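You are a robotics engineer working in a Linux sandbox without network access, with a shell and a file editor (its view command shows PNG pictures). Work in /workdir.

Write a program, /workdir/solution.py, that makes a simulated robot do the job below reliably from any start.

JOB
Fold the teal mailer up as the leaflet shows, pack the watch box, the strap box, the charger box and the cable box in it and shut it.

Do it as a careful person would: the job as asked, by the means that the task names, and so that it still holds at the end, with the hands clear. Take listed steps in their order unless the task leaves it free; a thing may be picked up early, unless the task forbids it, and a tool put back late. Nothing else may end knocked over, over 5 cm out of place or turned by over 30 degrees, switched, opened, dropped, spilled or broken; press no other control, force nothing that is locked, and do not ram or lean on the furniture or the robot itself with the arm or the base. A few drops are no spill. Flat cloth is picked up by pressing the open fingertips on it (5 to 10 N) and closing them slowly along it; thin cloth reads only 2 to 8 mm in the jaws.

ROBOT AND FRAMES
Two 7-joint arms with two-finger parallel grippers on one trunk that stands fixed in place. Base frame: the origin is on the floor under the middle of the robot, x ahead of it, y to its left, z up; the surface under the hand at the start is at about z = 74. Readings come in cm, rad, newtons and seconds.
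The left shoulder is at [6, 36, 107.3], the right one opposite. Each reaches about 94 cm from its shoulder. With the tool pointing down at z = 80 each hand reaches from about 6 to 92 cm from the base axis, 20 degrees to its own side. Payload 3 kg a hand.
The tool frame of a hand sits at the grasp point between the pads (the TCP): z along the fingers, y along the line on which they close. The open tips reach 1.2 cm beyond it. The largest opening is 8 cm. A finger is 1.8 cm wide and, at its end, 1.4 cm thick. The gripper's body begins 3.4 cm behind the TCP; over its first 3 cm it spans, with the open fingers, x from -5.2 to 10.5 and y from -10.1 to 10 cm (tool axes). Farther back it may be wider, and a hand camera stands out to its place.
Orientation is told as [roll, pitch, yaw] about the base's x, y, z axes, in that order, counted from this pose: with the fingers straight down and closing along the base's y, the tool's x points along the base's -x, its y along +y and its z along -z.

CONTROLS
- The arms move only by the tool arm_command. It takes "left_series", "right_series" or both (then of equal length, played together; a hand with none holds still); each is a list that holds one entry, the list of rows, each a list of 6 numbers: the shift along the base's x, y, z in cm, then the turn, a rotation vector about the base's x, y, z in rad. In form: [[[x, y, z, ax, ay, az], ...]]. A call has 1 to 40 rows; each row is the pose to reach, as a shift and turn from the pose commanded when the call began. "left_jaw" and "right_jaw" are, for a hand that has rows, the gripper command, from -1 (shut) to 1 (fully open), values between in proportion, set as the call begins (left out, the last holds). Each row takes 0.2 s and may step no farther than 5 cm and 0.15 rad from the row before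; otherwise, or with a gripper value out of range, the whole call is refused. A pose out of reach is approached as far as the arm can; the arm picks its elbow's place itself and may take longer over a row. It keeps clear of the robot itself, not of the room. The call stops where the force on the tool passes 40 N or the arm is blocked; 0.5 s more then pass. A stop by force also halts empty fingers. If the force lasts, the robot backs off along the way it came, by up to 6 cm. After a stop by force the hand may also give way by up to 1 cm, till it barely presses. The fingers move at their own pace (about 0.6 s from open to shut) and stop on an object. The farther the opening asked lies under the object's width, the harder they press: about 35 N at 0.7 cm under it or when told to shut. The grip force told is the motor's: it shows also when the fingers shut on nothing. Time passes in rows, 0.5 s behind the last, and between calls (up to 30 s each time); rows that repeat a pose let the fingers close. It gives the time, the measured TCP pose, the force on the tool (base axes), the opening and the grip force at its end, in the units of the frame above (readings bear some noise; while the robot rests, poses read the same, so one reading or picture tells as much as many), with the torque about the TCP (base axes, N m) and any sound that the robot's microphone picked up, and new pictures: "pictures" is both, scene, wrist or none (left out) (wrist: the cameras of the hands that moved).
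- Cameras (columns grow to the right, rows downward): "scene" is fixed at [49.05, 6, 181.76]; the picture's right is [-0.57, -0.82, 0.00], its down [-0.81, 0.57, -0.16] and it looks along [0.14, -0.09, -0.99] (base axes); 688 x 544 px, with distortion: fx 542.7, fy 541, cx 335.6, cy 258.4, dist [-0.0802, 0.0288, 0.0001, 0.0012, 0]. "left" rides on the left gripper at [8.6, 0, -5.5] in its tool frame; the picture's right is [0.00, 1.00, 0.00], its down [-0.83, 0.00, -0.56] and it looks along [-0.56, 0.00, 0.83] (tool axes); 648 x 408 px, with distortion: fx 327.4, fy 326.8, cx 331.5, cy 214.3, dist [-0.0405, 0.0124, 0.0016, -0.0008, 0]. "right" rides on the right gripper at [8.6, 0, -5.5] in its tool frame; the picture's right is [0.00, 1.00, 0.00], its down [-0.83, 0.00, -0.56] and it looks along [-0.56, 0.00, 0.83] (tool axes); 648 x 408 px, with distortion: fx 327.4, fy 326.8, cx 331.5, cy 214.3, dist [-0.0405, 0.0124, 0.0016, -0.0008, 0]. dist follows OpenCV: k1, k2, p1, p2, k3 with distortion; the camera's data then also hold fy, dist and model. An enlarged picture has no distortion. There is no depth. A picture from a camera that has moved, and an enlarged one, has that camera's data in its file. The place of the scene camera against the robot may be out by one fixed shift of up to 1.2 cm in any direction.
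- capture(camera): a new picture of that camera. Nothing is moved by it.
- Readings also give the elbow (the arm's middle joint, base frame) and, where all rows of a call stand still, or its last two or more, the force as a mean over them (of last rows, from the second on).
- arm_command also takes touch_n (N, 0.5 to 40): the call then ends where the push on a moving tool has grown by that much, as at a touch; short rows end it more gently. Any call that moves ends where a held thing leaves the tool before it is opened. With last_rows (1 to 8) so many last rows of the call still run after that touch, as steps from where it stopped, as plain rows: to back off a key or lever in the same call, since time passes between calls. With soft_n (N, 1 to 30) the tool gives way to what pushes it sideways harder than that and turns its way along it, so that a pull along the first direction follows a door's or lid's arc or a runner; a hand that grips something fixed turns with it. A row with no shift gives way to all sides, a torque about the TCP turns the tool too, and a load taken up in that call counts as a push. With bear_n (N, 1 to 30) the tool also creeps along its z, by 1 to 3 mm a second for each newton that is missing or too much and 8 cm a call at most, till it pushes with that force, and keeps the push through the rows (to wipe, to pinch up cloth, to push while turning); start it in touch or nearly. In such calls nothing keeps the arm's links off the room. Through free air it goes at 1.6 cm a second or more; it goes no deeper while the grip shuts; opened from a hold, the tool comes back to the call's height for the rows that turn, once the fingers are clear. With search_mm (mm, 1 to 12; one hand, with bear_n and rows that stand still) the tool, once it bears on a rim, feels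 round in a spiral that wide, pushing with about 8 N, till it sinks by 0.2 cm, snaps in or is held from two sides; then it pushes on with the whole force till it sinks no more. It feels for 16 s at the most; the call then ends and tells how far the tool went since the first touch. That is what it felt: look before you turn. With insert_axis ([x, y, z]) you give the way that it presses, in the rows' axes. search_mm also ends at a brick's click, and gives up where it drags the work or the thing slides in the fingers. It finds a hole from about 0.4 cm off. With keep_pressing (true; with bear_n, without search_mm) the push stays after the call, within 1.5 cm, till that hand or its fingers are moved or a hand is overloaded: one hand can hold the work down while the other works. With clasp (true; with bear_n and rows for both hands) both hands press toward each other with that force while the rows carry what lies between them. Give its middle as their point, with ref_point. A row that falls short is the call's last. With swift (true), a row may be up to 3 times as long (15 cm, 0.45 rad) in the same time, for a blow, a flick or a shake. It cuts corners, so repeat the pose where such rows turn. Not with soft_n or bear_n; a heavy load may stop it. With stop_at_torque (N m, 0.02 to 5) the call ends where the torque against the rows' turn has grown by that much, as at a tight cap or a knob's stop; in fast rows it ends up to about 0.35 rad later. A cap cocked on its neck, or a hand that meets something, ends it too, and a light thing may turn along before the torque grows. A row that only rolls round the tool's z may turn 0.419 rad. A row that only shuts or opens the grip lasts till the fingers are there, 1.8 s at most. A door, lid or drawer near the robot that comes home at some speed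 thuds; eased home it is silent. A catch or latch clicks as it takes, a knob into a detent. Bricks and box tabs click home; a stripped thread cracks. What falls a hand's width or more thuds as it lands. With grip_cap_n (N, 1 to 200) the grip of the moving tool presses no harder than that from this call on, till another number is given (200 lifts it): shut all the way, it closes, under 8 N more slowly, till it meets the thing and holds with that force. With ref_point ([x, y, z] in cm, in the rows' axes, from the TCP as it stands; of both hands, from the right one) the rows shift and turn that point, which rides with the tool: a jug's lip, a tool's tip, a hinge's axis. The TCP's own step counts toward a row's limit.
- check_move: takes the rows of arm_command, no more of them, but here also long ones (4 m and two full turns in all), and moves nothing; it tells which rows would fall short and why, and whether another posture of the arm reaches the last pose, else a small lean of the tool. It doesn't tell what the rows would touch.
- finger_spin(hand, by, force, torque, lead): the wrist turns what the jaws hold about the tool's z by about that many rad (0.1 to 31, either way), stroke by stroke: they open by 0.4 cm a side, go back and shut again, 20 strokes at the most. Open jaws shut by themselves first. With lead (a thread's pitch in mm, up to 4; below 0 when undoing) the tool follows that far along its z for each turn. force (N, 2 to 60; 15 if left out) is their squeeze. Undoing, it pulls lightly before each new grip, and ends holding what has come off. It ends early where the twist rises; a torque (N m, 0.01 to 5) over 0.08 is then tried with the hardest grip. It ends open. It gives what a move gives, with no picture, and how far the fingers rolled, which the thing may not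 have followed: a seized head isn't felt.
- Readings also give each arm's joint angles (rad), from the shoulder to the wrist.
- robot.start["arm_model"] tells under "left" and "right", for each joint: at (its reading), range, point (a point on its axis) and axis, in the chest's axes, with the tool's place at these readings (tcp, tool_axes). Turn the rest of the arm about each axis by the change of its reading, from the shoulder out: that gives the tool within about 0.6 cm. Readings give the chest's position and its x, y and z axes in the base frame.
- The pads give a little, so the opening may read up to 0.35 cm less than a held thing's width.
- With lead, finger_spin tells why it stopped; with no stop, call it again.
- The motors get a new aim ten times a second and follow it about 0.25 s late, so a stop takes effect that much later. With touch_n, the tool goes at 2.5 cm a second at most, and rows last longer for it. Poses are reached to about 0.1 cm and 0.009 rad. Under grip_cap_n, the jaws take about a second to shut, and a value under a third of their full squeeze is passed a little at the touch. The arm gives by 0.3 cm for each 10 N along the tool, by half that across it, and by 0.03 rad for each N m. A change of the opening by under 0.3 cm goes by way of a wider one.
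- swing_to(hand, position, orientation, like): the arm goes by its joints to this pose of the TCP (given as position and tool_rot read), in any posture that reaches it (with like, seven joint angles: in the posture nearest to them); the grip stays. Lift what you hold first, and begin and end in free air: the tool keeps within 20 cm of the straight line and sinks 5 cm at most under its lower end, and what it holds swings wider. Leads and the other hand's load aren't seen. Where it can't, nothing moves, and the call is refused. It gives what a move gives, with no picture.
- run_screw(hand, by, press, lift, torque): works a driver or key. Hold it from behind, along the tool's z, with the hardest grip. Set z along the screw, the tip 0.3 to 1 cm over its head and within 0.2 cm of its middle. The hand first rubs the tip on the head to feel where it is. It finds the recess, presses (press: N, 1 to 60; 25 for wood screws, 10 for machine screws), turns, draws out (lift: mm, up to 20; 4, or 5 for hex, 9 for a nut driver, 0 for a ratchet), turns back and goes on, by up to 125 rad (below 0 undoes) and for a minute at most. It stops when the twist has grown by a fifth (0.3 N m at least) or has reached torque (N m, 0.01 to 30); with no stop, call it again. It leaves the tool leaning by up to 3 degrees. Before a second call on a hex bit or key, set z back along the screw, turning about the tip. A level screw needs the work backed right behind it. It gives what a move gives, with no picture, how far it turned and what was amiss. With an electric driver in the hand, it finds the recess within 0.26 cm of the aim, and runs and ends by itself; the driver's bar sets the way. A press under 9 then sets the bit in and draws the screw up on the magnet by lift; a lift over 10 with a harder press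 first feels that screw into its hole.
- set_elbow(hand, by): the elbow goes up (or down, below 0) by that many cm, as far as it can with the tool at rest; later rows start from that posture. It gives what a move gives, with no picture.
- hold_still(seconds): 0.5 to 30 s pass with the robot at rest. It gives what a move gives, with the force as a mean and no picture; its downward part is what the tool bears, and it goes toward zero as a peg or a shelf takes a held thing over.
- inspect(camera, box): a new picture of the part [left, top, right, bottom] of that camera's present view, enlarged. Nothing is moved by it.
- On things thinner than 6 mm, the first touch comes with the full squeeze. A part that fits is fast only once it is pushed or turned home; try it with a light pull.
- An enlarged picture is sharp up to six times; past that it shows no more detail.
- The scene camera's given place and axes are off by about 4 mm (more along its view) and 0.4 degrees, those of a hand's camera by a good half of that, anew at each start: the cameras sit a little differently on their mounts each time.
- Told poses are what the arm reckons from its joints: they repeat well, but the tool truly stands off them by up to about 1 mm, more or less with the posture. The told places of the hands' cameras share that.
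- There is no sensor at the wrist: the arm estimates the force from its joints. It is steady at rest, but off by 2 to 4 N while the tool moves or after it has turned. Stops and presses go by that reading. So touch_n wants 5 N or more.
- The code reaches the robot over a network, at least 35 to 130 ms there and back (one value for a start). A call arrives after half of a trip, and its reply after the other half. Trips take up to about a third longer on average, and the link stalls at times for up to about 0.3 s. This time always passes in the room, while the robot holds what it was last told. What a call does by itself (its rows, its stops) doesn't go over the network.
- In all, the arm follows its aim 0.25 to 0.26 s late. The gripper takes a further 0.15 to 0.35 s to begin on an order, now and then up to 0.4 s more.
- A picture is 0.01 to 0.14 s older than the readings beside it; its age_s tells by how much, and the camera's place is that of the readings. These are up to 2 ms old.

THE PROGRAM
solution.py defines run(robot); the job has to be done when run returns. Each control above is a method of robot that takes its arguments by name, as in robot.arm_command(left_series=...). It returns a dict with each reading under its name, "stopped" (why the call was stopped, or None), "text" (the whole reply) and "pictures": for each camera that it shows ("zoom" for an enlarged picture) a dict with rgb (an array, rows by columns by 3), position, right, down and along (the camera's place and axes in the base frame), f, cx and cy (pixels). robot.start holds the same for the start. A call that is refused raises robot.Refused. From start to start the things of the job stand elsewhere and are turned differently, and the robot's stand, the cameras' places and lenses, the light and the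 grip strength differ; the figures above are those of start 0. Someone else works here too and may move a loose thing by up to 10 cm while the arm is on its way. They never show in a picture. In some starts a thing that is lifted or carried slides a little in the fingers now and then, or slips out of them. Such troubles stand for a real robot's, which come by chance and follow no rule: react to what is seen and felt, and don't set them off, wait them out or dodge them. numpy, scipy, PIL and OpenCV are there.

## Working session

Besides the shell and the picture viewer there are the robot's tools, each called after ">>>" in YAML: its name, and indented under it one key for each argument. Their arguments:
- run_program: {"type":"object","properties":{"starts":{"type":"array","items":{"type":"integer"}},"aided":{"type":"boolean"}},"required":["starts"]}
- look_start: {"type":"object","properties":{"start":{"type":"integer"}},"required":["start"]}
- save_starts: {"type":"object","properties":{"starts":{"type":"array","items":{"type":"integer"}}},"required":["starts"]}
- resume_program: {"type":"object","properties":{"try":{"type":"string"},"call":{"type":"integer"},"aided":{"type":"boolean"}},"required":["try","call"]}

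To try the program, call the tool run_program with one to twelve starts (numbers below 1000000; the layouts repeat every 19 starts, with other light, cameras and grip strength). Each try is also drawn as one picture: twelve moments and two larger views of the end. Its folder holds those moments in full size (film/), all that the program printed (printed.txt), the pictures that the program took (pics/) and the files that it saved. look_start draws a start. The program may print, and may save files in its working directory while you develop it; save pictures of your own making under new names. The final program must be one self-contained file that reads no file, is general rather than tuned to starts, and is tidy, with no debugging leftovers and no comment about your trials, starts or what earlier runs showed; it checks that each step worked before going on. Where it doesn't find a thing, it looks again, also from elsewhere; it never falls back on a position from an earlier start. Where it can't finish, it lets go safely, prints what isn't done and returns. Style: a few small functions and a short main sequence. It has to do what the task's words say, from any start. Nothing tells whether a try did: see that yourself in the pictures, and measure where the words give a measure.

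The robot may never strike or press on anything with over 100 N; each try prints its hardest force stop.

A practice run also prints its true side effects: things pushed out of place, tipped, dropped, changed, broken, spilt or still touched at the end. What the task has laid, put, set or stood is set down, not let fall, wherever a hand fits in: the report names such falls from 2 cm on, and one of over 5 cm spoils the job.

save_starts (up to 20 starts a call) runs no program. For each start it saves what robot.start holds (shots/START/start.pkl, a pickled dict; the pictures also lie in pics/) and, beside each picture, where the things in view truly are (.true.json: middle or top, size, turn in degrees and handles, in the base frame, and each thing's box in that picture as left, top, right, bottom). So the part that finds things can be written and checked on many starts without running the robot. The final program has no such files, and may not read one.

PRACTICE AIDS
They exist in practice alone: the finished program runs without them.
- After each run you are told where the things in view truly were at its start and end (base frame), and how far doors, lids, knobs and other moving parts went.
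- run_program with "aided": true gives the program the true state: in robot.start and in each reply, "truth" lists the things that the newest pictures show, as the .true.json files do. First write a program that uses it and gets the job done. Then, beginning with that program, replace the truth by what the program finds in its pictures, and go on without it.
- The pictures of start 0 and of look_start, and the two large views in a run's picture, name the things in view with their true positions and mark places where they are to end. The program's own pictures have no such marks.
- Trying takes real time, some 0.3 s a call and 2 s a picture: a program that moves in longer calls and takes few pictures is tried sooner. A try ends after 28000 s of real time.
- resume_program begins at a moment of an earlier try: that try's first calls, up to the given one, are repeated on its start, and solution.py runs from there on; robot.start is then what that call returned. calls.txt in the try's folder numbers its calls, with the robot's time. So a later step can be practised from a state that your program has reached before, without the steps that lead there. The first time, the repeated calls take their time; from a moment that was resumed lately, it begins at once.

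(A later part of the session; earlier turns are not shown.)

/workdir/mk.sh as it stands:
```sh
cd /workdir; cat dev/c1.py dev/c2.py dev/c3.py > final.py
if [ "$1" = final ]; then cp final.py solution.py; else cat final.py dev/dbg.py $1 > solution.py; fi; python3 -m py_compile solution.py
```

```bash
cd /workdir && cat dev/c2.py
```

```text
# ---------------------------------------------------------------- motion

def shoulder(h):
    return A([6, 36 * SIDE[h]])


def up(pose, d):
    return pose[0] + d * Z, pose[1]


def away(pose, d):
    return pose[0] - d * pose[1][:, 2], pose[1]


def split(R, h):
    """The arguments of hand() that give R, with the yaw inside the wrist's range."""
    wrist = -R[:, 2]
    x, y = np.degrees(np.arccos(np.clip(wrist[2], -1, 1))) * wrist[:2] / max(np.hypot(*wrist[:2]), 1e-9)
    flat = DOWN @ hand(0, x, y).T @ R @ DOWN
    return A([wrap(np.degrees(np.arctan2(flat[1, 0], flat[0, 0])) + 70 * SIDE[h]) - 70 * SIDE[h], x, y])


def between(a, b):
    """The shift and the turn from pose a to pose b."""
    return np.r_[b[0] - a[0], Rot.from_matrix(b[1] @ a[1].T).as_rotvec()]


def eased(paths, step):
    """Poses along each hand's path, in time with each other, that begin and end gently."""
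    legs = {h: A([between(a, b) for a, b in zip(path, path[1:])]) for h, path in paths.items()}
    sizes = [np.maximum(np.linalg.norm(d[:, :3], axis=1), np.linalg.norm(d[:, 3:], axis=1) * max(step, 1) / .13) for d in legs.values()]
    ends = np.r_[0, np.cumsum(np.max(sizes, 0) + 1e-6)]
    pace = np.zeros(0)
    while pace.sum() < ends[-1]:
        count = np.arange(1, len(pace) + 2)
        pace = np.minimum(step, np.minimum(count, .5 * count[::-1] ** 1.5))
    marks = np.interp(np.cumsum(pace) / pace.sum() * ends[-1], ends, np.arange(len(ends)))
    marks = [(i, u - i) for u in marks for i in [min(int(u), len(ends) - 2)]]
    return {h: [(path[i][0] + f * legs[h][i, :3], Rot.from_rotvec(f * legs[h][i, 3:]).as_matrix() @ path[i][1]) for i, f in marks]
            for h, path in paths.items()}


class Rig:
    """The two arms and grippers."""

    def __init__(self, robot):
        self.robot, self.last, self.busy, self.clicks = robot, robot.start, 'left', 0
        self.aim = {h: self.pose(h) for h in SIDE}

    def pose(self, h):
        return A(self.last[h + '_position'], float), Rot.from_euler('xyz', self.last[h + '_tool_rot']).as_matrix() @ DOWN

    def height(self, h):
        return self.last[h + '_position'][2] - TABLE

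    def width(self, h):
        return self.last[h + '_width']

    def go(self, paths, step=4., hold=0, jaws=None, **options):
        """Moves the hands along their paths, by step cm a row at most, and stays for hold rows more."""
        paths = {h: [self.aim[h]] + (path if isinstance(path, list) else [path]) for h, path in paths.items()}
        options.update({h + '_jaw': float(np.clip(width / 4 - 1, -1, 1)) for h, width in (jaws or {}).items()})
        rows = {h: poses + poses[-1:] * hold for h, poses in eased(paths, step).items()}
        self.busy = list(rows)[-1]
        for i in range(0, max(map(len, rows.values())), 40):
            series = {h + '_series': [[between(self.aim[h], pose).tolist() for pose in rows[h][i:i + 40]]] for h in rows}
            try:
                self.last = self.robot.arm_command(**series, **options)
            except self.robot.Refused as refusal:
                raise Trouble(f'a move was refused ({refusal})')
            stopped, short = self.last['stopped'], 'short by' in self.last['text']
            self.clicks += str(self.last.get('heard')).count('click')
            for h in rows:
                self.aim[h] = self.pose(h) if stopped or short or 'bear_n' in options else rows[h][i:i + 40][-1]
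            if stopped and 'left the tool' in stopped:  # card that springs off a finger ends a call too
                row = i + int(re.search(r'\d+|$', stopped)[0] or 40)
                if row < len(rows[self.busy]):
                    self.go({h: poses[row:] for h, poses in rows.items()}, step, hold, **options)
                return
            if stopped:
                raise Trouble(f'a move was stopped ({stopped})')
        if short and max(np.linalg.norm(self.aim[h][0] - rows[h][-1][0]) for h in rows) > .6:
            raise Trouble('a place was out of reach')

    def move(self, h, path, step=4., hold=0, jaw=None, **options):
        self.go({h: path}, step, hold, None if jaw is None else {h: jaw}, **options)

    def route(self, h, goal, top):
        """A path to the goal that crosses the table top cm over it."""
        a, b = (np.r_[p[:2], TABLE + top, split(R, h)] for p, R in (self.aim[h], goal))
        return [(v[:3], hand(*v[3:])) for v in arc(a, b, 7)] + [goal]

    def travel(self, goals, top=25, jaw=None):
        self.go({h: self.route(h, goal, top) for h, goal in goals.items()}, jaws=None if jaw is None else dict.fromkeys(goals, jaw))

    def wait(self, seconds):
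        self.last = self.robot.hold_still(seconds=seconds)

    def let_go(self):
        """Draws the hands up out of the work: first the one that moved last, while the other still holds."""
        for h in [self.busy, OTHER[self.busy]] * 2:
            with suppress(Trouble):
                if self.height(h) < 22:
                    if self.width(h) > .1 and abs(self.last[h + '_gripper_force']) > 5:
                        self.move(h, up(self.aim[h], .25), hold=2, jaw=self.width(h) + 2.7)
                    free = away(up(self.aim[h], 1.5), 4.5)
                    out = free[0][:2] - shoulder(h)
                    high = np.r_[shoulder(h) + out * min(1, 74 / np.linalg.norm(out)), TABLE + 27]
                    self.move(h, [up(self.aim[h], 1.5), free, (high, free[1])], step=3)
                    self.aim[h] = self.pose(h)

    def retire(self, goals, top):
        """Takes the open hands to places in free air, in another go if they do not get there."""
        for _ in range(3):
            with suppress(Trouble):
                return self.travel(goals, top, jaw=8)
            self.let_go()

    def straighten(self, h):
        """Brings the elbow, which wanders inward as the hand turns, back behind its shoulder."""
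        if np.abs(A(self.last[h + '_joint angles'])[[0, 2]]).max() > .5:
            with suppress(self.robot.Refused):
                self.last = self.robot.swing_to(hand=h, position=self.aim[h][0].tolist(), orientation=[0, 0, 0], like=[0, -.5, 0, 2.3, 0, 1.4, 0])
                self.aim[h] = self.pose(h)


# ---------------------------------------------------------------- what is where

def frame(values):
    return Frame(values['x'], values['y'], values['yaw'])


class Scene:
    """What the hand cameras have shown of the table, the mailer and the boxes."""

    def __init__(self, rig):
        self.rig, self.mailer, self.views = rig, {}, []
        self.mount = {(h, i): 0 for h in SIDE for i in range(6)}
        self.edge, self.left_end = CORNER[0], -CORNER[1]

    def view(self, h):
        place, R = self.rig.pose(h)
        return View(h, self.rig.robot.capture(camera=h)['pictures'][h], place + R @ [.9, 0, TIP], self.table(0))

    def survey(self, x=43, y=24):
        """Looks at the whole table from its front."""
        goals = {h: (A([x, y * s, TABLE + 46]), hand()) for h, s in SIDE.items()}
        goals = {h: goal for h, goal in goals.items() if np.abs(between(self.rig.aim[h], goal)).max() > .2}
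        if goals:
            self.rig.retire(goals, top=35)
        for h in SIDE:
            self.rig.straighten(h)
        self.views = [self.view(h) for h in SIDE]

    def side_views(self):
        M = Frame(np.clip(self.mailer['x'], 50, 60), np.clip(self.mailer['y'], -6, 6), 0)
        self.rig.retire({h: M.pose([8, 18 * s, 35], hand(-90 * s)) for h, s in SIDE.items()}, top=30)
        return [self.view(h) for h in SIDE]

    def find_table(self):
        """The table's front edge and left end."""
        self.survey()
        self.edge = np.mean([table_end(v, 0, 39, 56, (-30, 34)) for v in self.views])
        self.left_end = table_end(self.views[0], 1, 30, 62, (self.edge + 2, self.edge + 30))

    def table(self, margin):
        return (GRID[..., 0] > self.edge + margin) & (GRID[..., 1] < self.left_end - margin)

    def bare_table(self):
        wood = [v.seen & (abs(v.red) < .14) & (abs(v.blue) < .2) & (v.light > -.7) for v in self.views]
        return morph(wood[0] | wood[1], cv2.MORPH_CLOSE, 1) & self.table(1) & (GRID[..., 0] < self.edge + 40)

    def match(self, views, folds):
        """The mailer's values that fit the views best, with the folds named as they are expected or else as they show."""
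        free, fits = {'x': 3, 'y': 3, 'yaw': 8, **dict.fromkeys(folds, 10)}, []
        if not folds and len(views) > 2:  # seen from all sides, the flat blank shows how the cameras sit on their mounts
            free.update(dict.fromkeys(self.mount, .15))
        expected = {**self.mailer, **self.mount, **folds}
        for start in (lambda: self.mailer and expected, lambda: search(views, 'mailer', expected),
                      lambda: search(views, 'mailer', {**self.mailer, **self.mount})):
            values = start()
            if values:
                values = fit(views, 'mailer', values, free)[0]
                for name in folds:
                    trials = [{**values, name: a} for a in [values[name], *range(-10 if folds[name] >= 0 else -100, 121, 10)]]
                    values = max(trials, key=lambda t: agreement(views, 'mailer', t) - .06 * abs(t[name] - values[name]))
                fits.append(fit(views, 'mailer', values, free))
                if fits[-1][1] < .12:
                    break
        return min(fits, key=lambda f: f[1], default=(None, 1))

    def find_mailer(self, folds=None, sides=False):
        """Measures the mailer's place and the folds named, from the front and, if asked, from its sides too."""
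        for x, y in ((43, 24), (40, 20), (47, 28)):
            views = self.side_views() if sides else []
            self.survey(x, y)
            values, misfit = self.match(self.views + views, folds or {})
            if misfit < .35:
                self.mailer, self.mount = values, {k: values[k] for k in self.mount}
                return
        raise Trouble('the mailer was not found')

    def box_in(self, views, name, floor=0):
        """The box's frame as the views show it, or None. It may be hidden from one of them."""
        for some in [views] + [[v] for v in views if len(views) > 1]:
            guess = search(some, name, {**self.mount, 'floor': floor})
            if guess:
                values = fit(some, name, guess, {'x': 2, 'y': 2, 'yaw': 15})[0]
                if agreement(some, name, values) > .5 * BOXES[name][0] * BOXES[name][1]:
                    return frame(values)

    def find_box(self, name, floor=0):
        for x, y in ((40, 32), (50, 20), (48, 36), (43, 24)):
            box = self.box_in(self.views, name, floor)
            if box:
                return box
            self.survey(x, y)
        raise Trouble(f'the {name} was not found')
```

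```bash
cd /workdir && cat dev/c3.py
```

```text
# ---------------------------------------------------------------- the small boxes

def nearer_hand(box):
    return 'left' if box.origin[1] > 0 else 'right'


def box_grip(name, box, h):
    yaw = wrap(box.yaw, 90) if name == 'charger box' else wrap(box.yaw + 45 * SIDE[h], 180) - 45 * SIDE[h]
    return box.point([0, 0, BOXES[name][2] - .85 + TIP]), hand(yaw)


def holds(rig, h, name):
    return abs(rig.width(h) - BOXES[name][1] + .15) < .5


def footprint(name, M):
    faces = mailer_faces({}, Z) if name == 'mailer' else box_faces(BOXES[name])[:1]
    return [M.point(face) for face in faces]


def reach(points):
    """How far the points lie from the nearer shoulder."""
    return np.linalg.norm(abs(points[..., :2]) - shoulder('left'), axis=-1)


def handy(scene, points):
    """Whether an upright hand gets at a box there: within reach, and with its palm clear of the folded mailer."""
    return (reach(points) < 79.8) & (('back' not in scene.mailer) | (abs(frame(scene.mailer).local(points)[..., 1]) > 20.5))


def free_spot(scene, name, box, allowed):
    """The nearest allowed place on the box's side of the bare table that leaves the fingers room beside the other boxes."""
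    others = [footprint(n, other)[0] for n in BOXES if n != name for other in [scene.box_in(scene.views, n)] if other]
    bare = scene.bare_table() | morph(paint(footprint(name, box)), cv2.MORPH_DILATE, 4)
    free = allowed & bare & handy(scene, GRID) & ~morph(paint(others), cv2.MORPH_DILATE, 6)
    room = np.ones(np.int32((A(BOXES[name][:2]) + 1.5) * SCALE))
    spots = GRID[(cv2.erode(np.uint8(free), room) > 0) & (GRID[..., 1] * box.origin[1] > 0)]
    if not len(spots):
        raise Trouble(f'there is no room to put the {name} aside')
    return spots[np.argmin(np.linalg.norm(spots - box.origin, axis=1))]


def lowest_corner(R, gap=0):
    """The corner or edge of the fingertips (tool frame) that meets the table first."""
    corners = A([[x, y, TIP] for x in (-.9, .9) for y in (-1.4 - gap / 2, 1.4 + gap / 2)])
    return corners[corners @ R[2] < (corners @ R[2]).min() + .02].mean(0)


def slide_box(rig, name, box, goal, R):
    """Feels for the top of the box, which may be leaning on a wall, and slides it to the goal under a fingertip."""
    h = nearer_hand(box)
    start, end = ((p + BOXES[name][2] * Z - R @ lowest_corner(R), R) for p in (box.origin, goal))
    rig.travel({h: up(start, 6)}, top=14, jaw=0)
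    with suppress(Trouble):
        rig.move(h, up(start, -.5), step=.4, touch_n=8)
    rig.move(h, up(rig.pose(h), -.3))
    rig.move(h, up(end, -.3), step=1, touch_n=20)


def fetch(rig, scene, name, box):
    """Slides a box that lies too far off, or too near the mailer, to where it can be gripped."""
    s, far = SIDE[nearer_hand(box)], reach(box.origin) > 79.8
    if reach(box.origin) > 90:
        raise Trouble(f'the {name} is out of reach')
    slide_box(rig, name, box, free_spot(scene, name, box, reach(GRID) < 76), hand(-160 * s, -35) if far else hand(-90 * s, 0, 12 * s))


def look_closely(rig, scene, name, box, h):
    """Brings the open hand over the box, follows it if it has moved, and gives its frame."""
    for height in (11, 16, 22, 11):
        if not handy(scene, box.origin):
            return box
        rig.travel({h: up(box_grip(name, box, h), height)}, top=height + 3, jaw=BOXES[name][1] + 2.2)
        seen = scene.box_in([scene.view(h)], name)
        shift = np.linalg.norm(seen.origin - box.origin) if seen else np.inf
        if shift < 2:
            return seen
        box = seen if shift < 13 else box
    raise Trouble(f'the {name} was not seen from close by')


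def pick(rig, scene, name):
    """Lifts the box from the table and tells with which hand."""
    box = scene.find_box(name)
    h = nearer_hand(box)
    box = look_closely(rig, scene, name, box, h)
    if not handy(scene, box.origin):
        fetch(rig, scene, name, box)
        raise Trouble(f'the {name} had to be slid to a better place first')
    grip = box_grip(name, box, h)
    rig.travel({h: up(grip, 2.5)}, top=11)
    rig.move(h, grip, step=1.2, touch_n=15)
    rig.move(h, grip, hold=5, jaw=0)
    if holds(rig, h, name):
        rig.move(h, up(grip, 3), step=1.5)
    if not holds(rig, h, name):
        raise Trouble(f'the {name} was not gripped')
    return h


def carry(rig, h, name, path):
    """Takes the box along the path. Where the way is barred, it is lowered until it rests on something."""
    try:
        rig.move(h, path, step=2.5)
    except Trouble:
        rig.move(h, up(rig.aim[h], 2 - rig.height(h)), step=1.2, touch_n=10)
        raise
    if not holds(rig, h, name):
        raise Trouble(f'the {name} slipped')


def set_down(rig, h, name, pose):
    """Lowers the box to the pose and leaves it there."""
    rig.move(h, pose, step=1.2)
    if not holds(rig, h, name):
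        raise Trouble(f'the {name} slipped')
    rig.move(h, pose, hold=4, jaw=BOXES[name][1] + .5)
    rig.move(h, up(pose, 7), step=2)


def park(rig, scene, name, spot):
    h = pick(rig, scene, name)
    grip = box_grip(name, Frame(*spot[:2], 0), h)
    carry(rig, h, name, rig.route(h, up(grip, 3), 5.5))
    set_down(rig, h, name, up(grip, .1))


# For each box: the way of the hand in the mailer, which ends where it lets go; the hand's turn; its lean away from the lid.
PLACES = {'watch box': ([(.8, 0, 4.3)], 90, 11),
          'strap box': ([(.9, 0, 4.7)], 90, 10),
          'charger box': ([(-2.6, 2.9, 3.15), (-2.1, 2.9, 3.15)], 0, 0),
          'cable box': ([(-2.1, -2.9, 3.45)], 0, 0)}


def pack(rig, scene, name):
    """Carries the box low over the table and lowers it into the mailer. If it meets the rim, it goes back where it lay."""
    M, (stops, yaw, lean) = frame(scene.mailer), PLACES[name]
    h = pick(rig, scene, name)
    s, (x, y, _), R, lifted = SIDE[h], stops[0], hand(-yaw * SIDE[h], -lean), rig.aim[h]
    way = rig.route(h, M.pose([-2.5, 22 * s, 6.5], R), 5.5)
    way += [M.pose(p, R) for p in ((-2.5, 17 * s, 10), (-2.5, y, 10), (x, y, 9.5))]
    carry(rig, h, name, way)
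    with suppress(Trouble):
        rig.move(h, [M.pose(p, R) for p in stops], step=1.2, touch_n=10)
    if rig.height(h) > 6:
        carry(rig, h, name, way[::-1] + [lifted])
        set_down(rig, h, name, up(lifted, -2.9))
        raise Trouble(f'the {name} did not go in')
    set_down(rig, h, name, rig.aim[h])


def floor_of(name):
    """The height at which the box lies in the mailer."""
    return CARD + BOXES['watch box'][2] * (name == 'strap box')


def off_place(scene, name):
    """How far the box lies from its place in the mailer, in x and y; infinitely far if it is not inside."""
    x, y, _ = frame(scene.mailer).local(scene.find_box(name, floor_of(name)).origin)
    return A([x, y]) - PLACES[name][0][-1][:2] if abs(x) < 5.5 and abs(y) < 9 else np.full(2, np.inf)


def put_right(rig, scene, name):
    """Slides a box that has fallen into the mailer away from the wall, where it would be in the way of the lid's wing."""
    M = frame(scene.mailer)
    slide_box(rig, name, scene.find_box(name, floor_of(name)), M.point([*PLACES[name][0][-1][:2], floor_of(name)]), M.R @ hand())


def make_room(rig, scene):
    """Pushes the watch box, with the strap box on it, to the back wall."""
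    path = [frame(scene.mailer).pose([x, 0, z], hand()) for x, z in ((-3.6, 9), (-3.6, 2.9), (.4, 2.9), (-1, 2.9), (-1, 9))]
    rig.travel({'right': path[0]}, top=14, jaw=0)
    rig.move('right', path[1:], step=1, touch_n=10)


# ---------------------------------------------------------------- sliding the flat blank

HUB = A([5., 0, 0])
DRAG_SPOTS = [((0, 18.5), (0, -18.5)), ((24.8, 0), (-8.3, 0)), ((18, 10.6), (-8.3, -11.3)), ((18, -10.6), (-8.3, 11.3))]


def blend(M, goal, shift, spin):
    """The frame whose hub and turn have come these shares of the way from M to the goal."""
    yaw = M.yaw + spin * wrap(goal.yaw - M.yaw)
    return Frame(*(M.point(HUB) + shift * (goal.point(HUB) - M.point(HUB)) - turn(Z, yaw) @ HUB)[:2], yaw)


def edge_place(scene):
    """Where the blank's front wall hangs over the table's edge, so that a finger gets under it."""
    return Frame(np.clip(51, scene.edge + 5, scene.edge + 7.5), -6, -10)


def work_place(scene):
    return Frame(max(58, scene.edge + 8), 0, 0)


def tracks(M, goal, spots):
    """The ways that the two pressed spots take from M to the goal."""
    return {h: A([blend(M, goal, u, u).point([*spot, CARD]) for u in arc(0, 1, 9)]) for h, spot in zip(SIDE, spots)}


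def next_stroke(scene, M):
    """The goal and the spots to press for the longest stroke toward the edge; large turns are made in the middle of the table."""
    end = edge_place(scene)
    spin, middle = abs(wrap(end.yaw - M.yaw)), Frame(scene.edge + 13, scene.left_end - 43, end.yaw)
    goals = [(end, 12)] * int(spin < 45) + [(blend(M, middle, 1, share), 10 * share) for share in arc(.1, 1, 10) if spin > 10]

    def worth(goal, gain, spots):
        left, right = tracks(M, goal, spots).values()
        room = min(left[:, 0].min() - scene.edge - 1.5, right[:, 0].min() - scene.edge - 1.5, (left - right)[:, 1].min() - 22,
                   77 - np.hypot(*(left[:, :2] - shoulder('left')).T).max(), 77 - np.hypot(*(right[:, :2] - shoulder('right')).T).max())
        return 10 * min(room, 0) + gain + .1 * room

    goal, _, spots = max(((*g, spots[::way]) for g in goals for spots in DRAG_SPOTS for way in (1, -1)), key=lambda s: worth(*s))
    return goal, spots


def at_edge(scene, M):
    x, y, _ = edge_place(scene).local(M.origin)
    return -1.2 < x < .7 and abs(y) < 2 and abs(wrap(M.yaw - edge_place(scene).yaw)) < 4


def lane(scene):
    """The part of the table that the blank and the fingers will need."""
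    places, work = [frame(scene.mailer)], work_place(scene)
    while not at_edge(scene, places[-1]) and len(places) < 9:
        places.append(next_stroke(scene, places[-1])[0])
    sweep = [blend(a, b, u, u) for a, b in zip(places, places[1:] + [work]) for u in arc(0, 1, 8)]
    hands = work.point([(-12, 18, 0), (24, 18, 0), (24, -18, 0), (-12, -18, 0)])
    return morph(paint([face for M in sweep for face in footprint('mailer', M)] + [hands]), cv2.MORPH_DILATE, 6)


def drag(rig, scene):
    """Presses a fingertip of each hand lightly on the blank and slides it one stroke on."""
    M, turns = frame(scene.mailer), {h: hand(-83 * s, -8, 14 * s) for h, s in SIDE.items()}
    paths = {h: [(p - turns[h] @ lowest_corner(turns[h]) - .3 * Z, turns[h]) for p in track]
             for h, track in tracks(M, *next_stroke(scene, M)).items()}
    rig.travel({h: up(path[0], 1.8) for h, path in paths.items()}, top=12, jaw=0)
    rig.go({h: path[0] for h, path in paths.items()}, step=1)
    rig.go({h: path[1:] for h, path in paths.items()}, step=.8)
    rig.go({h: up(path[-1], 3) for h, path in paths.items()}, step=2)
    rig.go({h: up(path[-1], 24) for h, path in paths.items()})


def bring_to_edge(rig, scene):
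    """Clears the way and slides the blank until its front wall hangs over the table's edge."""
    for _ in range(16):
        way, boxes = lane(scene), {name: scene.find_box(name) for name in BOXES}
        blocking = [name for name in BOXES if (paint(footprint(name, boxes[name])) & way).sum() > 2 * SCALE ** 2]
        if blocking:
            attempt(rig, park, rig, scene, blocking[0], free_spot(scene, blocking[0], boxes[blocking[0]], ~way))
        elif at_edge(scene, frame(scene.mailer)):
            return
        else:
            attempt(rig, drag, rig, scene)
        scene.find_mailer()
    raise Trouble('the blank did not come to the edge of the table')


# ---------------------------------------------------------------- front and back wall

def bear_down(rig, h, pose, force):
    """Sets the fingertips down at the pose and keeps them pressing."""
    rig.move(h, up(pose, .25), step=.7)
    rig.move(h, rig.aim[h], hold=6, bear_n=force, insert_axis=[0, 0, -1], keep_pressing=True)


def hold_down(rig, h, M, spot, R, force, gap=0):
    pose = M.pose([*spot, CARD], R, lowest_corner(R, gap))
    rig.travel({h: up(pose, 3)}, top=12, jaw=gap)
    bear_down(rig, h, pose, force)


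def edge_pose(M, hinge, reach, a, depth, feed):
    """The left finger's side against the front edge of a part that stands at a, its tip depth below that edge."""
    edge = [hinge - reach * cosd(a) - MID * sind(a) + feed, 3, reach * sind(a) + MID * (1 - cosd(a))]
    return M.pose(edge, hand(0, -20), (-.9, 0, TIP - depth))


def crease_back(rig, scene):
    """Lifts the base against the back wall, so that the lid's far edge comes to stand off the table."""
    M = frame(scene.mailer)

    def lift(a, feed=.4):
        return edge_pose(M, HX, 2 * HX + WALL, a, 2.6, feed)

    hold_down(rig, 'right', M, (7, -1), hand(0, 20, -10), 13)
    rig.travel({'left': up(lift(0, -1), 4)}, top=8, jaw=0)
    rig.move('left', [lift(0, -1), lift(0)], step=1.5)
    rig.move('left', [lift(a) for a in arc(0, 42, 8)], step=2)
    rig.move('left', [lift(a, feed) for a, feed in ((34, .3), (26, 0), (20, -1.5), (20, -4))], step=2)
    rig.move('right', up(rig.aim['right'], 1.8), step=.3)


def fold_front(rig, scene):
    M = frame(scene.mailer)

    def push(a, feed=.5):
        if a <= 70:
            return edge_pose(M, -HX, WALL, a, np.interp(a, [30, 70], [2.6, 1.1]), feed)
        spot = [-HX - 4.7 * cosd(a) + (feed - MID) * sind(a), 3, MID + 4.7 * sind(a) + (.4 * feed - MID) * cosd(a)]
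        return M.pose(spot, hand(0, -np.interp(a, [70, 120], [20, 30])), (-.9, 0, TIP))

    hold_down(rig, 'right', M, (-1.3, -2), hand(0, 45, -8), 16)
    rig.travel({'left': up(push(0, -1), 4)}, top=8, jaw=0)
    rig.move('left', [push(0, -1), push(0)], step=1.5)
    rig.move('left', [push(a) for a in arc(0, 70, 8)], step=1)
    rig.move('left', [push(a) for a in arc(80, 140, 7)], step=1)
    rig.wait(6)
    rig.move('left', [push(a, 0) for a in arc(130, 80)] + [push(70, -2), up(push(70, -2), 5)], step=1.5)


def fold_back(rig, scene):
    """Raises the lid by its far edge and then, ever nearer to the crease, bends the back wall over.

    The lid's own crease must stay stiff. So the finger slides up the edge as it lifts, which keeps the lid
    from buckling, and it begins its way down the lid while it eases off.
    """
    M, start = frame(scene.mailer), np.clip(scene.mailer['tilt'] + scene.mailer['back'], 9, 80)

    def lift(a, feed=0):
        R = hand(0, *np.interp(a, [30, 60], [1, 0]) * A([-2, -5]))
        edge = [HX - feed, 1, MID] + turn(Y, -a) @ [21.93, 0, -MID]
        return M.pose(edge, R, (.9, 0, TIP - np.interp(a, [13, 45, 90], [3, 1.7, 1.3])))

    def push(a, r, lean):
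        return M.pose([HX, 1, MID] + turn(Y, -a) @ [r, 0, -MID], hand(0, lean), (.9, 0, TIP))

    hold_down(rig, 'left', M, (0, 18), hand(-90, 0, 16), 15, gap=6.5)
    rig.travel({'right': up(lift(start, -1.2), 3)}, top=22 * sind(start) + 5, jaw=0)
    rig.move('right', [lift(start, -1.2), lift(start, .1)], step=1.5)
    rig.move('right', [lift(a, .1) for a in arc(start, 90, 12)[1:]], step=2)
    rig.move('right', [push(99, 20.7, 3), push(108, 20.8, 8), push(118, 20.9, 15)], step=2)
    rig.move('right', [push(108, 18, 30), push(103, 14, 45)], step=2)
    rig.move('right', [push(112, 11, 45), push(122, 8, 42), push(135, 5.5, 30)], step=2)
    rig.move('right', [push(145, 5, 25), push(152, 5, 18)], step=1)
    rig.wait(6)
    rig.move('right', [push(135, 6.5, 30), push(120, 11, 35), push(105, 17, 20), push(90, 20, 3), lift(72, -1), up(lift(72, -1), 4)], step=3)


# ---------------------------------------------------------------- ears and side walls

def front_grip(M, s, y=6.2):
    return M.pose([-HX, y * s, 4.5], hand(-90 * s, 0, (1.3 + 10 * y / 3) * s))


def take_front(rig, scene, h, y=6.2):
    """Pinches the front wall, slides the mailer to the place of work and holds it there."""
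    M, goal, s = frame(scene.mailer), work_place(scene), SIDE[h]
    rig.travel({h: away(front_grip(M, s, y), 5)}, jaw=4.5)
    rig.move(h, front_grip(M, s, y), step=2)
    rig.move(h, rig.aim[h], hold=3, jaw=0)
    if not .05 < rig.width(h) < 1:
        raise Trouble('the front wall was not gripped')
    if np.linalg.norm(M.origin - goal.origin) > 1 or abs(wrap(M.yaw - goal.yaw)) > 3:
        rig.move(h, [up(front_grip(blend(M, goal, u, u), s, y), .1) for u in arc(0, 1)], step=1.5)
        M = goal
        scene.mailer.update(zip(('x', 'y', 'yaw'), M.values))
    rig.move(h, up(front_grip(M, s, y), -.25), step=1)
    return M


def contact(R, way, low=-1.4, high=1.4):
    """The place (tool frame) where a fingertip that spans low to high in y meets a plane ahead of it."""
    points = A([[x, y, z] for x in (-.9, .9) for y in (low, high) for z in (0, TIP)])
    weight = np.exp(points @ R.T @ way / .12)
    return weight @ points / weight.sum()


def ear_pose(M, s, end, a, gap=0):
    """The finger that has turned the ear on side s of the front (end = -1) or back (end = 1) wall by a."""
    along, normal = A([-end * sind(a), s * cosd(a), 0]), A([-end * cosd(a), -s * sind(a), 0])
    spot = A([end * HX, 9 * s, 3]) + (4 + .15 * end) * along - MID * normal
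    if end < 0:
        R = hand(s * np.interp(a, [100, 150], [0, 25]), 0, 15 * s)
        return M.pose(spot, R, contact(R, normal))
    yaw, x, y = (np.interp(a, [0, 70, 132], v) for v in ([145, 93, 10], [30, 8, -22], [17, 35, 30]))
    R = hand(-s * yaw, x, s * y)
    return M.pose(spot, R, contact(R, normal, s * gap / 2, s * (gap / 2 + 1.4)))


def fold_ears(rig, scene, h):
    M, s = take_front(rig, scene, OTHER[h]), SIDE[h]
    rig.travel({h: away(ear_pose(M, s, 1, -32, 7.6), 9)}, jaw=7.6)
    rig.move(h, ear_pose(M, s, 1, -32, 7.6), step=2)
    rig.move(h, [ear_pose(M, s, 1, a, 7.6) for a in arc(-15, 40, 5)], step=1.5)
    rig.move(h, [ear_pose(M, s, 1, a, 2.5) for a in arc(55, 132, 7)], step=1.5, jaw=2.5)
    rig.wait(6)
    rig.move(h, [ear_pose(M, s, 1, a, 2.5) for a in arc(120, 60, 5)] + [away(ear_pose(M, s, 1, 60, 2.5), 7)], step=2)
    rig.travel({h: ear_pose(M, s, -1, -28)}, top=10, jaw=0)
    rig.move(h, [ear_pose(M, s, -1, a) for a in arc(-10, 146, 12)], step=1.5)
    rig.wait(6)
    rig.move(h, [ear_pose(M, s, -1, a) for a in arc(130, 70, 5)] + [up(ear_pose(M, s, -1, 70), 5)], step=2)


def tipped(M, pose, s, a):
    """The pose when the mailer is lifted a little and tipped about the edge of its base opposite to side s."""
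    R, pivot = turn(M.R @ X, s * a), M.point([0, -s * HY, 0])
    return pivot + R @ (pose[0] - pivot) + (.11 * a - .25) * Z, R @ pose[1]


def lift_pose(M, s, a, tip=0, feed=.5):
    """The finger's side under the free edge of the side panel that stands at a while the base is tipped."""
    u = np.clip((a - 48) / 22, 0, 1)
    R = hand(-90 * s * (1 - u), 0, s * (28 - 8 * u))
    side = np.clip(4 * R.T @ [0, -s, 0], -1, 1) * [.9, 1.4, 0] + [0, 0, TIP - 2.6 + 1.1 * u]
    edge = [-.8 * u, s * (2 * HY * cosd(tip) - HY + 12.08 * cosd(a) + MID * sind(a) - feed), 2 * HY * sind(tip) + 12.08 * sind(a)]
    return M.pose(edge, R, side)


def side_pose(M, s, y, z, gap, inset=0, lean=0):
    """The tip of the inner finger at y and z, across the side wall; inset is counted from its pad."""
    return M.pose([-.8, s * y, z], hand(0, 0, lean * s), (0, -s * (gap / 2 + inset), TIP))


def raise_side(rig, M, h):
    """Tips the mailer so that the finger gets under the side panel, and raises that."""
    s, holder = SIDE[h], OTHER[h]
    grip = front_grip(M, -s)
    rig.travel({h: lift_pose(M, s, 7, 10, -2.5)}, jaw=0)
    rig.move(holder, [tipped(M, grip, s, a) for a in arc(0, 11, 3)], step=1)
    rig.move(h, lift_pose(M, s, 7, 10), step=1)
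    rig.move(h, [lift_pose(M, s, a, 10) for a in (16, 25)], step=1)
    rig.go({holder: [tipped(M, grip, s, tip) for tip in (7, 3.5, 0)],
            h: [lift_pose(M, s, a, tip) for a, tip in ((33, 7), (41, 3.5), (48, 0))]}, step=1)
    rig.move(h, [lift_pose(M, s, a) for a in arc(52, 70)], step=1.5)
    rig.move(h, [side_pose(M, s, HY + 10.6 * cosd(a) - .2, 10.6 * sind(a), 0, 1.4, 20) for a in (80, 90)], step=1.5)


def roll_lining(rig, M, h):
    """Bends the lining inward with one finger; the other comes to stand outside the wall."""
    s = SIDE[h]
    rig.move(h, [side_pose(M, s, HY - 4.7 * sind(b) + MID * cosd(b) - .3, WALL + MID + 4.7 * cosd(b) + MID * sind(b), 4.6, 1.4, 20 - b / 3.5)
                 for b in arc(25, 70, 4)], step=1.5, jaw=4.6)
    rig.move(h, side_pose(M, s, 5.2, 6.5, 4.6), step=1)


def raise_rolled_side(rig, M, h, angle):
    """Straddles a side wall that has sprung back to the angle with its lining bent, and sets it upright again."""
    path = [side_pose(M, SIDE[h], HY + MID + 4.6 * cosd(a), 4.6 * sind(a), 4.6, -4.6, .7 * (90 - a)) for a in arc(angle - 12, 88)]
    rig.travel({h: away(path[0], 7)}, jaw=4.6)
    rig.move(h, path, step=1.2)


def press_rim(rig, M, h, y, gap, rounds, done):
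    """Presses with the palm on the top of the side wall, which takes its time to give, until done."""
    for _ in range(rounds):
        with suppress(Trouble):
            rig.move(h, side_pose(M, SIDE[h], y, min(rig.height(h) - TIP, 1.9) - 1.4, gap), step=.4, hold=10)
        if done():
            return


def lock_lining(rig, M, h):
    """Presses the rim flat, then squeezes the lining to the wall and presses again, until both tabs have clicked."""
    s, clicks = SIDE[h], rig.clicks

    def flat():
        return rig.height(h) < 2.8

    def locked():
        return rig.clicks >= clicks + 2

    press_rim(rig, M, h, 5.5, 4.6, 20, flat)
    for _ in range(4):
        rig.move(h, side_pose(M, s, 7.6, 2, 2.4), step=1, jaw=2.4)
        rig.move(h, side_pose(M, s, 8.52, 2, .92), step=1, hold=6, jaw=.8)
        press_rim(rig, M, h, 8.52, .92, 5, locked)
        rig.move(h, side_pose(M, s, 7.6, 1.7, 2.8), hold=3, jaw=3.5)
        press_rim(rig, M, h, 7.6, 2.8, 8, flat)
        if locked():
            return


def fold_side(rig, scene, h):
    """Raises the side wall, rolls its lining over the ears and presses the tabs into their slots."""
    M, folds = take_front(rig, scene, OTHER[h]), scene.mailer
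    if folds.get(h + ' wall', 0) > 30 and folds[h + ' rim'] + folds[h + ' lining'] > 45:
        raise_rolled_side(rig, M, h, folds[h + ' wall'])
    else:
        raise_side(rig, M, h)
        roll_lining(rig, M, h)
    rig.move(h, [side_pose(M, SIDE[h], y, z, 4.6) for y, z in ((5.2, 3.6), (5.5, 2.3))], step=1)
    lock_lining(rig, M, h)
    rig.move(h, up(rig.aim[h], 7))


# ---------------------------------------------------------------- the lid

def wing_pose(M, s, a):
    """The front finger that has turned the lid's wing by a; the rear finger stays behind the lid."""
    along, normal = A([-sind(a), s * cosd(a), 0]), A([-cosd(a), -s * sind(a), 0])
    R = hand(-90 * s, 0, 72 * s)
    return M.pose(A([HX + .3, 8.2 * s, 11.3]) + 3.9 * along - MID * normal, R, contact(R, normal, -3.25 * s, -4.65 * s))


def fold_wing(rig, scene, h):
    """Turns the wing round and squeezes it against the upright lid."""
    M, s = take_front(rig, scene, OTHER[h], 6.2 if h == 'right' else 2.6), SIDE[h]
    rig.travel({h: away(wing_pose(M, s, -30), 6)}, jaw=6.5)
    rig.move(h, wing_pose(M, s, -30), step=2)
    rig.move(h, [wing_pose(M, s, a) for a in arc(-10, 135, 12)], step=1.5)
    rig.move(h, M.pose([HX, 5.3 * s, 11.3], hand(-90 * s, 0, 72 * s), (0, 0, TIP)), step=1.5, hold=4, jaw=1.05)
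    rig.wait(5)
    rig.move(h, [wing_pose(M, s, a) for a in arc(135, 80, 4)] + [away(wing_pose(M, s, 80), 7)], step=1.5, jaw=6.5)


def open_lid(rig, scene):
    """Lays the lid back by its flap, which is kept upright and so gets its bend too."""
    M = take_front(rig, scene, 'right', 2.6)

    def grip(a, tilt=0):
        T = turn(Y, -tilt)
        return M.pose(A([HX + .3 + 10.9 * sind(a), 4.3, WALL + MID + 10.9 * cosd(a)]) + 2.5 * T[:, 2], T @ hand(-90, 0, 10))

    rig.travel({'left': away(grip(0), 5)}, top=27, jaw=6)
    rig.move('left', grip(0), step=2)
    rig.move('left', grip(0), hold=4, jaw=0)
    if rig.width('left') < .05:
        raise Trouble('the flap was not gripped')
    rig.move('left', [grip(a, np.interp(a, [0, 15, 104], [0, 12, 0])) for a in arc(5, 104, 11)], step=1.5)
    rig.wait(6)
    rig.move('left', [grip(a) for a in arc(95, 60, 4)], step=1.5)
    rig.move('left', grip(60), hold=3, jaw=6)
    rig.move('left', away(grip(60), 6))


def on_lid(a, r, flap=0, e=0, off=0):
    """The outer face of the lid, shut by a, r from its hinge; or of its flap, bent by flap, e farther on."""
    return A([HX, 0, WALL + MID]) + turn(Y, -a) @ (r * Z + turn(Y, -flap) @ [MID + off, 0, e])


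def hold_side(rig, M):
    """Holds the mailer down by its left rim, with a hand that lies flat and so stays clear of the lid."""
    hold = M.pose([0, 9.05, 6.1], hand(90, 0, 74), (-.9, 0, TIP))
    rig.travel({'left': (hold[0] + M.R @ [0, 4, 3], hold[1])}, jaw=6)
    rig.move('left', up(hold, 1.2), step=1.2)
    bear_down(rig, 'left', hold, 16)


def bend_flap(rig, scene):
    """Pushes a lid that has sprung half open back by the edge of its flap, which bends the flap again."""
    M, lid, flap = frame(scene.mailer), scene.mailer['lid'], scene.mailer['flap']

    def push(u, gap=0):
        return M.pose(on_lid(lid + u * (12 - lid), 10.9, flap + u * (115 - flap), 5.23) + [-gap, 2, 0], hand(180), (.9, 0, TIP - 1.6))

    hold_side(rig, M)
    rig.travel({'right': push(0, 2)}, jaw=0)
    rig.move('right', [push(u) for u in arc(0, 1)], step=1)
    rig.wait(4)
    rig.move('right', [push(u) for u in arc(.8, .4, 3)] + [push(.4, 4)], step=1)
    rig.let_go()
    scene.find_mailer({'lid': 30, 'flap': 65}, sides=True)


def tuck_flap(rig, M, lid, flap):
    """Leads the lid over from these angles by a finger on its flap, and tucks that behind the front wall."""
    def tuck(a, off=0):
        bend = np.interp(a, [*np.interp([0, .14, .38, .62], [0, 1], [lid, 50]), 64, 72], [flap, 80, 106, 122, 122, 113])
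        outer = 1.4 * (a + bend < 90)
        R = hand(90, -np.interp(a, [-55, -25, 50, 72], [14, 0, 0, 19]))
        return M.pose(on_lid(a, 10.9, bend, 2.5 + outer, off), R, (0, 2.2 + outer, TIP))

    rig.travel({'right': tuck(lid, 2.5)}, top=24, jaw=4.4)
    rig.move('right', [tuck(a) for a in arc(lid, 50, 12)], step=1.5)
    rig.move('right', [tuck(a) for a in (54, 59, 64, 68, 72)], step=1)


def shut_lid(rig, scene):
    """Tucks the flap in, unless it is in already, and presses the lid home with the rear finger."""
    if 40 < scene.mailer['lid'] < 62:
        bend_flap(rig, scene)
    M, lid, flap = frame(scene.mailer), scene.mailer['lid'], scene.mailer['flap']
    press = [M.pose(on_lid(a, 8.8), hand(90), (0, -2.2, TIP)) for a in arc(76, 95, 4)]
    hold_side(rig, M)
    if lid < 62:
        tuck_flap(rig, M, *((-55, 59) if lid < -45 else (min(lid, 45), flap)))
    else:
        rig.travel({'right': up(press[0], 4)}, jaw=4.4)
    rig.move('right', press, step=.8)
    rig.wait(5)
    rig.move('right', up(rig.aim['right'], 8), step=1)


# ---------------------------------------------------------------- the job

def attempt(rig, action, *arguments):
    """Tries the action and frees the hands, whether it worked or not."""
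    try:
        action(*arguments)
    except Trouble as trouble:
        print(f'{action.__name__}: {trouble}')
    rig.let_go()


def achieve(rig, scene, folds, done, action, *arguments, tries=4):
    """Repeats the action until a fresh look, which expects the folds at these angles, finds it done."""
    for _ in range(tries):
        attempt(rig, action, rig, scene, *arguments)
        scene.find_mailer(folds, sides=bool(folds))
        if done(scene.mailer):
            return
    raise Trouble(f'{" ".join([action.__name__, *arguments])} did not work')


def fold_mailer(rig, scene):
    scene.find_table()
    scene.find_mailer()
    bring_to_edge(rig, scene)
    scene.find_mailer(sides=True)
    achieve(rig, scene, {'tilt': 12, 'back': 1}, lambda m: m['tilt'] + m['back'] > 8, crease_back)
    achieve(rig, scene, {'front': 81, 'tilt': 12, 'back': 1}, lambda m: m['front'] > 68, fold_front)
    achieve(rig, scene, {'back': 82, 'tilt': 0, 'lid': 0, 'front': 81}, lambda m: m['back'] > 68, fold_back)
    for h in ('right', 'left'):
        ears = {h + ' front ear': 85, h + ' back ear': 75}
        achieve(rig, scene, {**ears, 'front': 85, 'back': 80}, lambda m: min(m[ear] for ear in ears) > 55, fold_ears, h)
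    for h in ('left', 'right'):
        scene.mailer.update({h + ' front ear': 90, h + ' back ear': 90})
        side = {h + ' wall': 90, h + ' rim': 85, h + ' lining': 95, 'front': 88, 'back': 86}
        achieve(rig, scene, side, lambda m: m[h + ' wall'] > 80, fold_side, h)
    for h in ('right', 'left'):
        achieve(rig, scene, {h + ' wing': 96, 'lid': 0}, lambda m: m[h + ' wing'] > 80, fold_wing, h)
    achieve(rig, scene, {'lid': -55, 'flap': 59}, lambda m: m['lid'] < -45, open_lid)


def pack_box(rig, scene, name):
    def in_line(_):
        return abs(off_place(scene, name)[1]) < 2

    achieve(rig, scene, {}, lambda m: np.isfinite(off_place(scene, name)[0]), pack, name, tries=8)
    with suppress(Trouble):  # where these fail, the other boxes go on top
        if not in_line(None):
            achieve(rig, scene, {}, in_line, put_right, name)
        if name == 'strap box':
            achieve(rig, scene, {}, lambda m: off_place(scene, name)[0] > 1.1, make_room)


def run(robot):
    rig = Rig(robot)
    scene = Scene(rig)
    left_to_do = ['folding the mailer', *(f'packing the {name}' for name in PLACES), 'shutting the mailer']
    try:
        fold_mailer(rig, scene)
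        for name in PLACES:
            left_to_do.pop(0)
            pack_box(rig, scene, name)
        left_to_do.pop(0)
        achieve(rig, scene, {'lid': 90, 'flap': 90, 'back': 90, 'front': 90}, lambda m: m['lid'] > 82, shut_lid)
    except Trouble as trouble:
        print(f'Stopped, as {trouble}. Not done: {", ".join(left_to_do)}.')
```

```bash
cd /workdir && cat dev/drops.txt; cat dev/mkres.py; cat dev/dbg.py; cat lg.sh; ls runs | tail -12
```

```text
_carry = carry
def _c(rig, h, name, path):
    if DROPS.get(name) and len(path) > 9:
        y = DROPS[name].pop(0); LOG('@@ DROP', name, y)
        rig.move(h, path[:-2] + [(frame(scene.mailer).point([-2.5, y, 10]), path[-2][1])], step=2.5)
        rig.move(h, rig.aim[h], hold=6, jaw=8); raise Trouble('test drop')
    _carry(rig, h, name, path)
globals()['carry'] = _c
scene.find_mailer()
for name in PLACES:
    try: pack_box(rig, scene, name)
    except Trouble as t: print('FAILED', t)
achieve(rig, scene, {'lid': 90, 'flap': 90, 'back': 90, 'front': 90}, lambda m: m['lid'] > 82, shut_lid, tries=1)
"""usage: mkres.py RUN N 'python lines'  -> builds solution.py resuming from stateN of RUN"""
import pickle,sys,os
sys.path.insert(0,'/workdir')
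run,n=sys.argv[1],int(sys.argv[2]); st=pickle.load(open(f'/workdir/runs/{run}/state{n:03d}.pkl','rb'))
f=lambda d:{k:round(float(v),3) for k,v in d.items()}
body=''.join('    '+l+'\n' for l in sys.argv[3].split('\n'))
open('/workdir/dev/res.py','w').write(f"\ndef resume(robot):\n    rig, scene = restore(robot, ({f(st[0])}, {f(st[1])}, {float(st[2])}, {float(st[3])}), {n})\n{body}")
os.system('sh /workdir/mk.sh dev/res.py')


# ================= dev-only logging
import pickle, sys, time, re
SHORT = {'left':'L','right':'R','inner':'in','outer':'out','wall':'','front':'f','back':'b','ear':'E','lid':'lid','wing':'W','top':'top','tuck':'tuck','flap':''}
class DBG: f = None; n = 0; ang = {}; things = {}; k = 0; mark = ''
def LOG(*a):
    if DBG.f is None: DBG.f = open('log.txt', 'w')
    print(*a, file=DBG.f, flush=True)
def _truth(r):
    t = ''
    for x in r.get('truth') or []:
        if 'now' in x:
            k = ''.join(SHORT.get(w, w) for w in x['name'].split()[2:])
            if abs(x['now'] - DBG.ang.get(k, 0)) > 1.5: t += f"{k}={x['now']:.0f} "; DBG.ang[k] = x['now']
            DBG.things[k] = x['now']
        elif x['name'] == 'teal mailer' or x['name'] in BOXES:
            c = A([*x['centre'], (x['yaw'] or 0) + 90 * (x['name'] in ('teal mailer', 'cable box')), x.get('tilt') or 0]); n = x['name'].split()[0]
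            o = DBG.ang.get(n)
            if o is None or np.abs(c - o)[:3].max() > .25 or abs(wrap(c[3] - o[3])) > 1.5 or abs(c[4] - o[4]) > 2:
                t += f"{n}=({c[0]:.1f},{c[1]:.1f},z{c[2]-TABLE:.1f},{wrap(c[3]):.0f}" + (f",tilt{c[4]:.0f}" if c[4] else '') + ') '; DBG.ang[n] = c
            DBG.things[n] = c
    return t
class Spy:
    def __init__(s, robot): s.r = robot; s.start = robot.start; s.Refused = robot.Refused; s.ref = Frame(0, 0, 0); LOG('start', _truth(robot.start))
    def __getattr__(s, name):
        def call(**kw):
            DBG.n += 1
            fr = sys._getframe(1)
            while fr.f_code.co_name in ('go', 'move', 'travel', 'retire', 'wait', 'view', '<listcomp>'): fr = fr.f_back
            try: r = getattr(s.r, name)(**kw)
            except s.Refused as e: LOG(f'#{DBG.n} {fr.f_code.co_name}:{fr.f_lineno} REFUSED', str(e)[:200]); raise
            tr = _truth(r); c = DBG.things.get('teal'); M = Frame(c[0], c[1], c[3]) if c is not None else frame(DBG.scene.mailer) if DBG.scene.mailer else Frame(0, 0, 0)
            t = f"#{DBG.n} {fr.f_code.co_name}:{fr.f_lineno} t={r.get('time', 0):.0f}"
            for h in SIDE:
                if h + '_series' in kw and (r[h + '_position'][2] < 100 or 'short by' in r['text']):
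                    t += f" {h[0].upper()} p={np.round(M.local(A(r[h+'_position'])), 2).tolist()} F={np.round(A(r[h+'_force']) @ M.R).astype(int).tolist()}".replace(', ', ',') + (f" w={r[h+'_width']}" if r[h+'_width'] > .02 else '')
            if fr.f_code.co_name in ('hold_down', 'take_front') or name == 'swing_to': t += ' e=' + ','.join(f"{r[h + '_elbow'][1]:.0f}" for h in SIDE)
            if r.get('stopped'): t += ' STOP:' + str(r['stopped'])[:90]
            if r.get('heard'): t += ' HEARD:' + str(r['heard'])
            m = re.findall(r'short by ([\d.]+) cm and ([\d.]+) rad', r['text'])
            if m: t += f' SHORT{max(m)} ' + [l for l in r['text'].split('\n') if 'short by' in l][0][:300] + str([r[h + '_elbow'] for h in SIDE])
            if name != 'capture' or tr: LOG(t, '||', tr)
            return r
        return call
def _save(tag, views, extra):
    DBG.k += 1
    pickle.dump(dict(tag=tag, views=[(v.h, {k: (cv2.imencode('.png', x)[1] if k == 'rgb' else x) for k, x in v.picture.items()}, v.tips) for v in views], truth=dict(DBG.things), **extra), open(f'look{DBG.k:02d}.pkl', 'wb'))
    return DBG.k
_view_init = View.__init__
def _vi(self, h, picture, tips, table): _view_init(self, h, picture, tips, table); self.tips = tips
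View.__init__ = _vi
_scene_init = Scene.__init__
def _si(self, rig): _scene_init(self, rig); DBG.scene = self
Scene.__init__ = _si
def _err(v, n, period=360):
    c = DBG.things.get(n)
    return f"({v[0]:.1f},{v[1]:.1f},{wrap(v[2]):.1f})" + ('' if c is None else f" err=({v[0]-c[0]:.2f},{v[1]-c[1]:.2f},{wrap(v[2]-c[3], period):.1f})")
_match = Scene.match
def _m(self, views, folds):
    t0 = time.process_time(); k = _save('mailer', views, dict(mailer=dict(self.mailer), mount=dict(self.mount), folds=folds, edge=getattr(self, 'edge', None), left_end=getattr(self, 'left_end', None), n=DBG.n))
    v, m = _match(self, views, folds)
    LOG(f'@@ look{k} #{DBG.n}', v and _err(frame(v).values, 'teal'), v and ' '.join(f'{k}={v[k]:.0f}' for k in folds), f'miss={m:.2f} {time.process_time()-t0:.1f}s')
    pickle.dump((v, dict(self.mount), getattr(self, 'edge', None), getattr(self, 'left_end', None)), open(f'state{DBG.n:03d}.pkl', 'wb'))
    return v, m
Scene.match = _m
_ft = Scene.find_table
def _f(self): _ft(self); LOG(f'@@ table edge={self.edge:.1f} left={self.left_end:.1f}')
Scene.find_table = _f
_bi = Scene.box_in
def _b(self, views, name, floor=0):
    b = _bi(self, views, name, floor); k = _save(name, views, dict(mount=dict(self.mount))) if len(views) == 1 else ''
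    s = f"{name} " + (_err(b.values, name.split()[0], 90 if name == 'charger box' else 180) if b else 'NONE')
    if len(views) == 1 or sys._getframe(2).f_code.co_name in ('off_place', 'pick') or not b or DBG.k < 2: LOG(f'@@ box{k}', s)
    return b
Scene.box_in = _b
_print = print
def print(*a, **k):
    if 'file' not in k: LOG('@@ PRINT', *a)
    _print(*a, **k)
_run = run
def run(robot):
    t0 = time.time()
    try: (resume if 'resume' in globals() else _run)(Spy(robot))
    finally: LOG(f'@@ END real {time.time()-t0:.0f}s', {k: (round(v) if np.isscalar(v) else np.round(v, 1).tolist()) for k, v in DBG.things.items()})

def restore(robot, run, n):
    """dev: scene state as saved by an earlier run"""
    rig = Rig(robot); scene = Scene(rig)
    scene.mailer, scene.mount, scene.edge, scene.left_end = run
    DBG.n = n
    return rig, scene
# usage: lg.sh RUNGLOB(exact, quote any *) [grep pattern] [width]
for d in $(ls -d /workdir/runs/$1); do echo $d; grep -sE "${2:-.}" $d/log.txt | grep -vE '^#[0-9]+ (survey|side_views|let_go|straighten):[0-9]+ t=[0-9]+ (e=[-0-9,]+ )?\|\| $' | cut -c1-${3:-200}; done
067_start308
067_start309
067_start310
067_start311
068_start312
068_start313
068_start314
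068_start315
068_start316
068_start317
068_start318
069_start216
```

```bash
cd /workdir && sh lg.sh '069*' '' 170 2>/dev/null | grep -v '^@@' | head -150 | cut -c1-170 | awk 'NR>=1' | grep -n -i -A9 'put_right' | head -90
```

```text
(no output)
```

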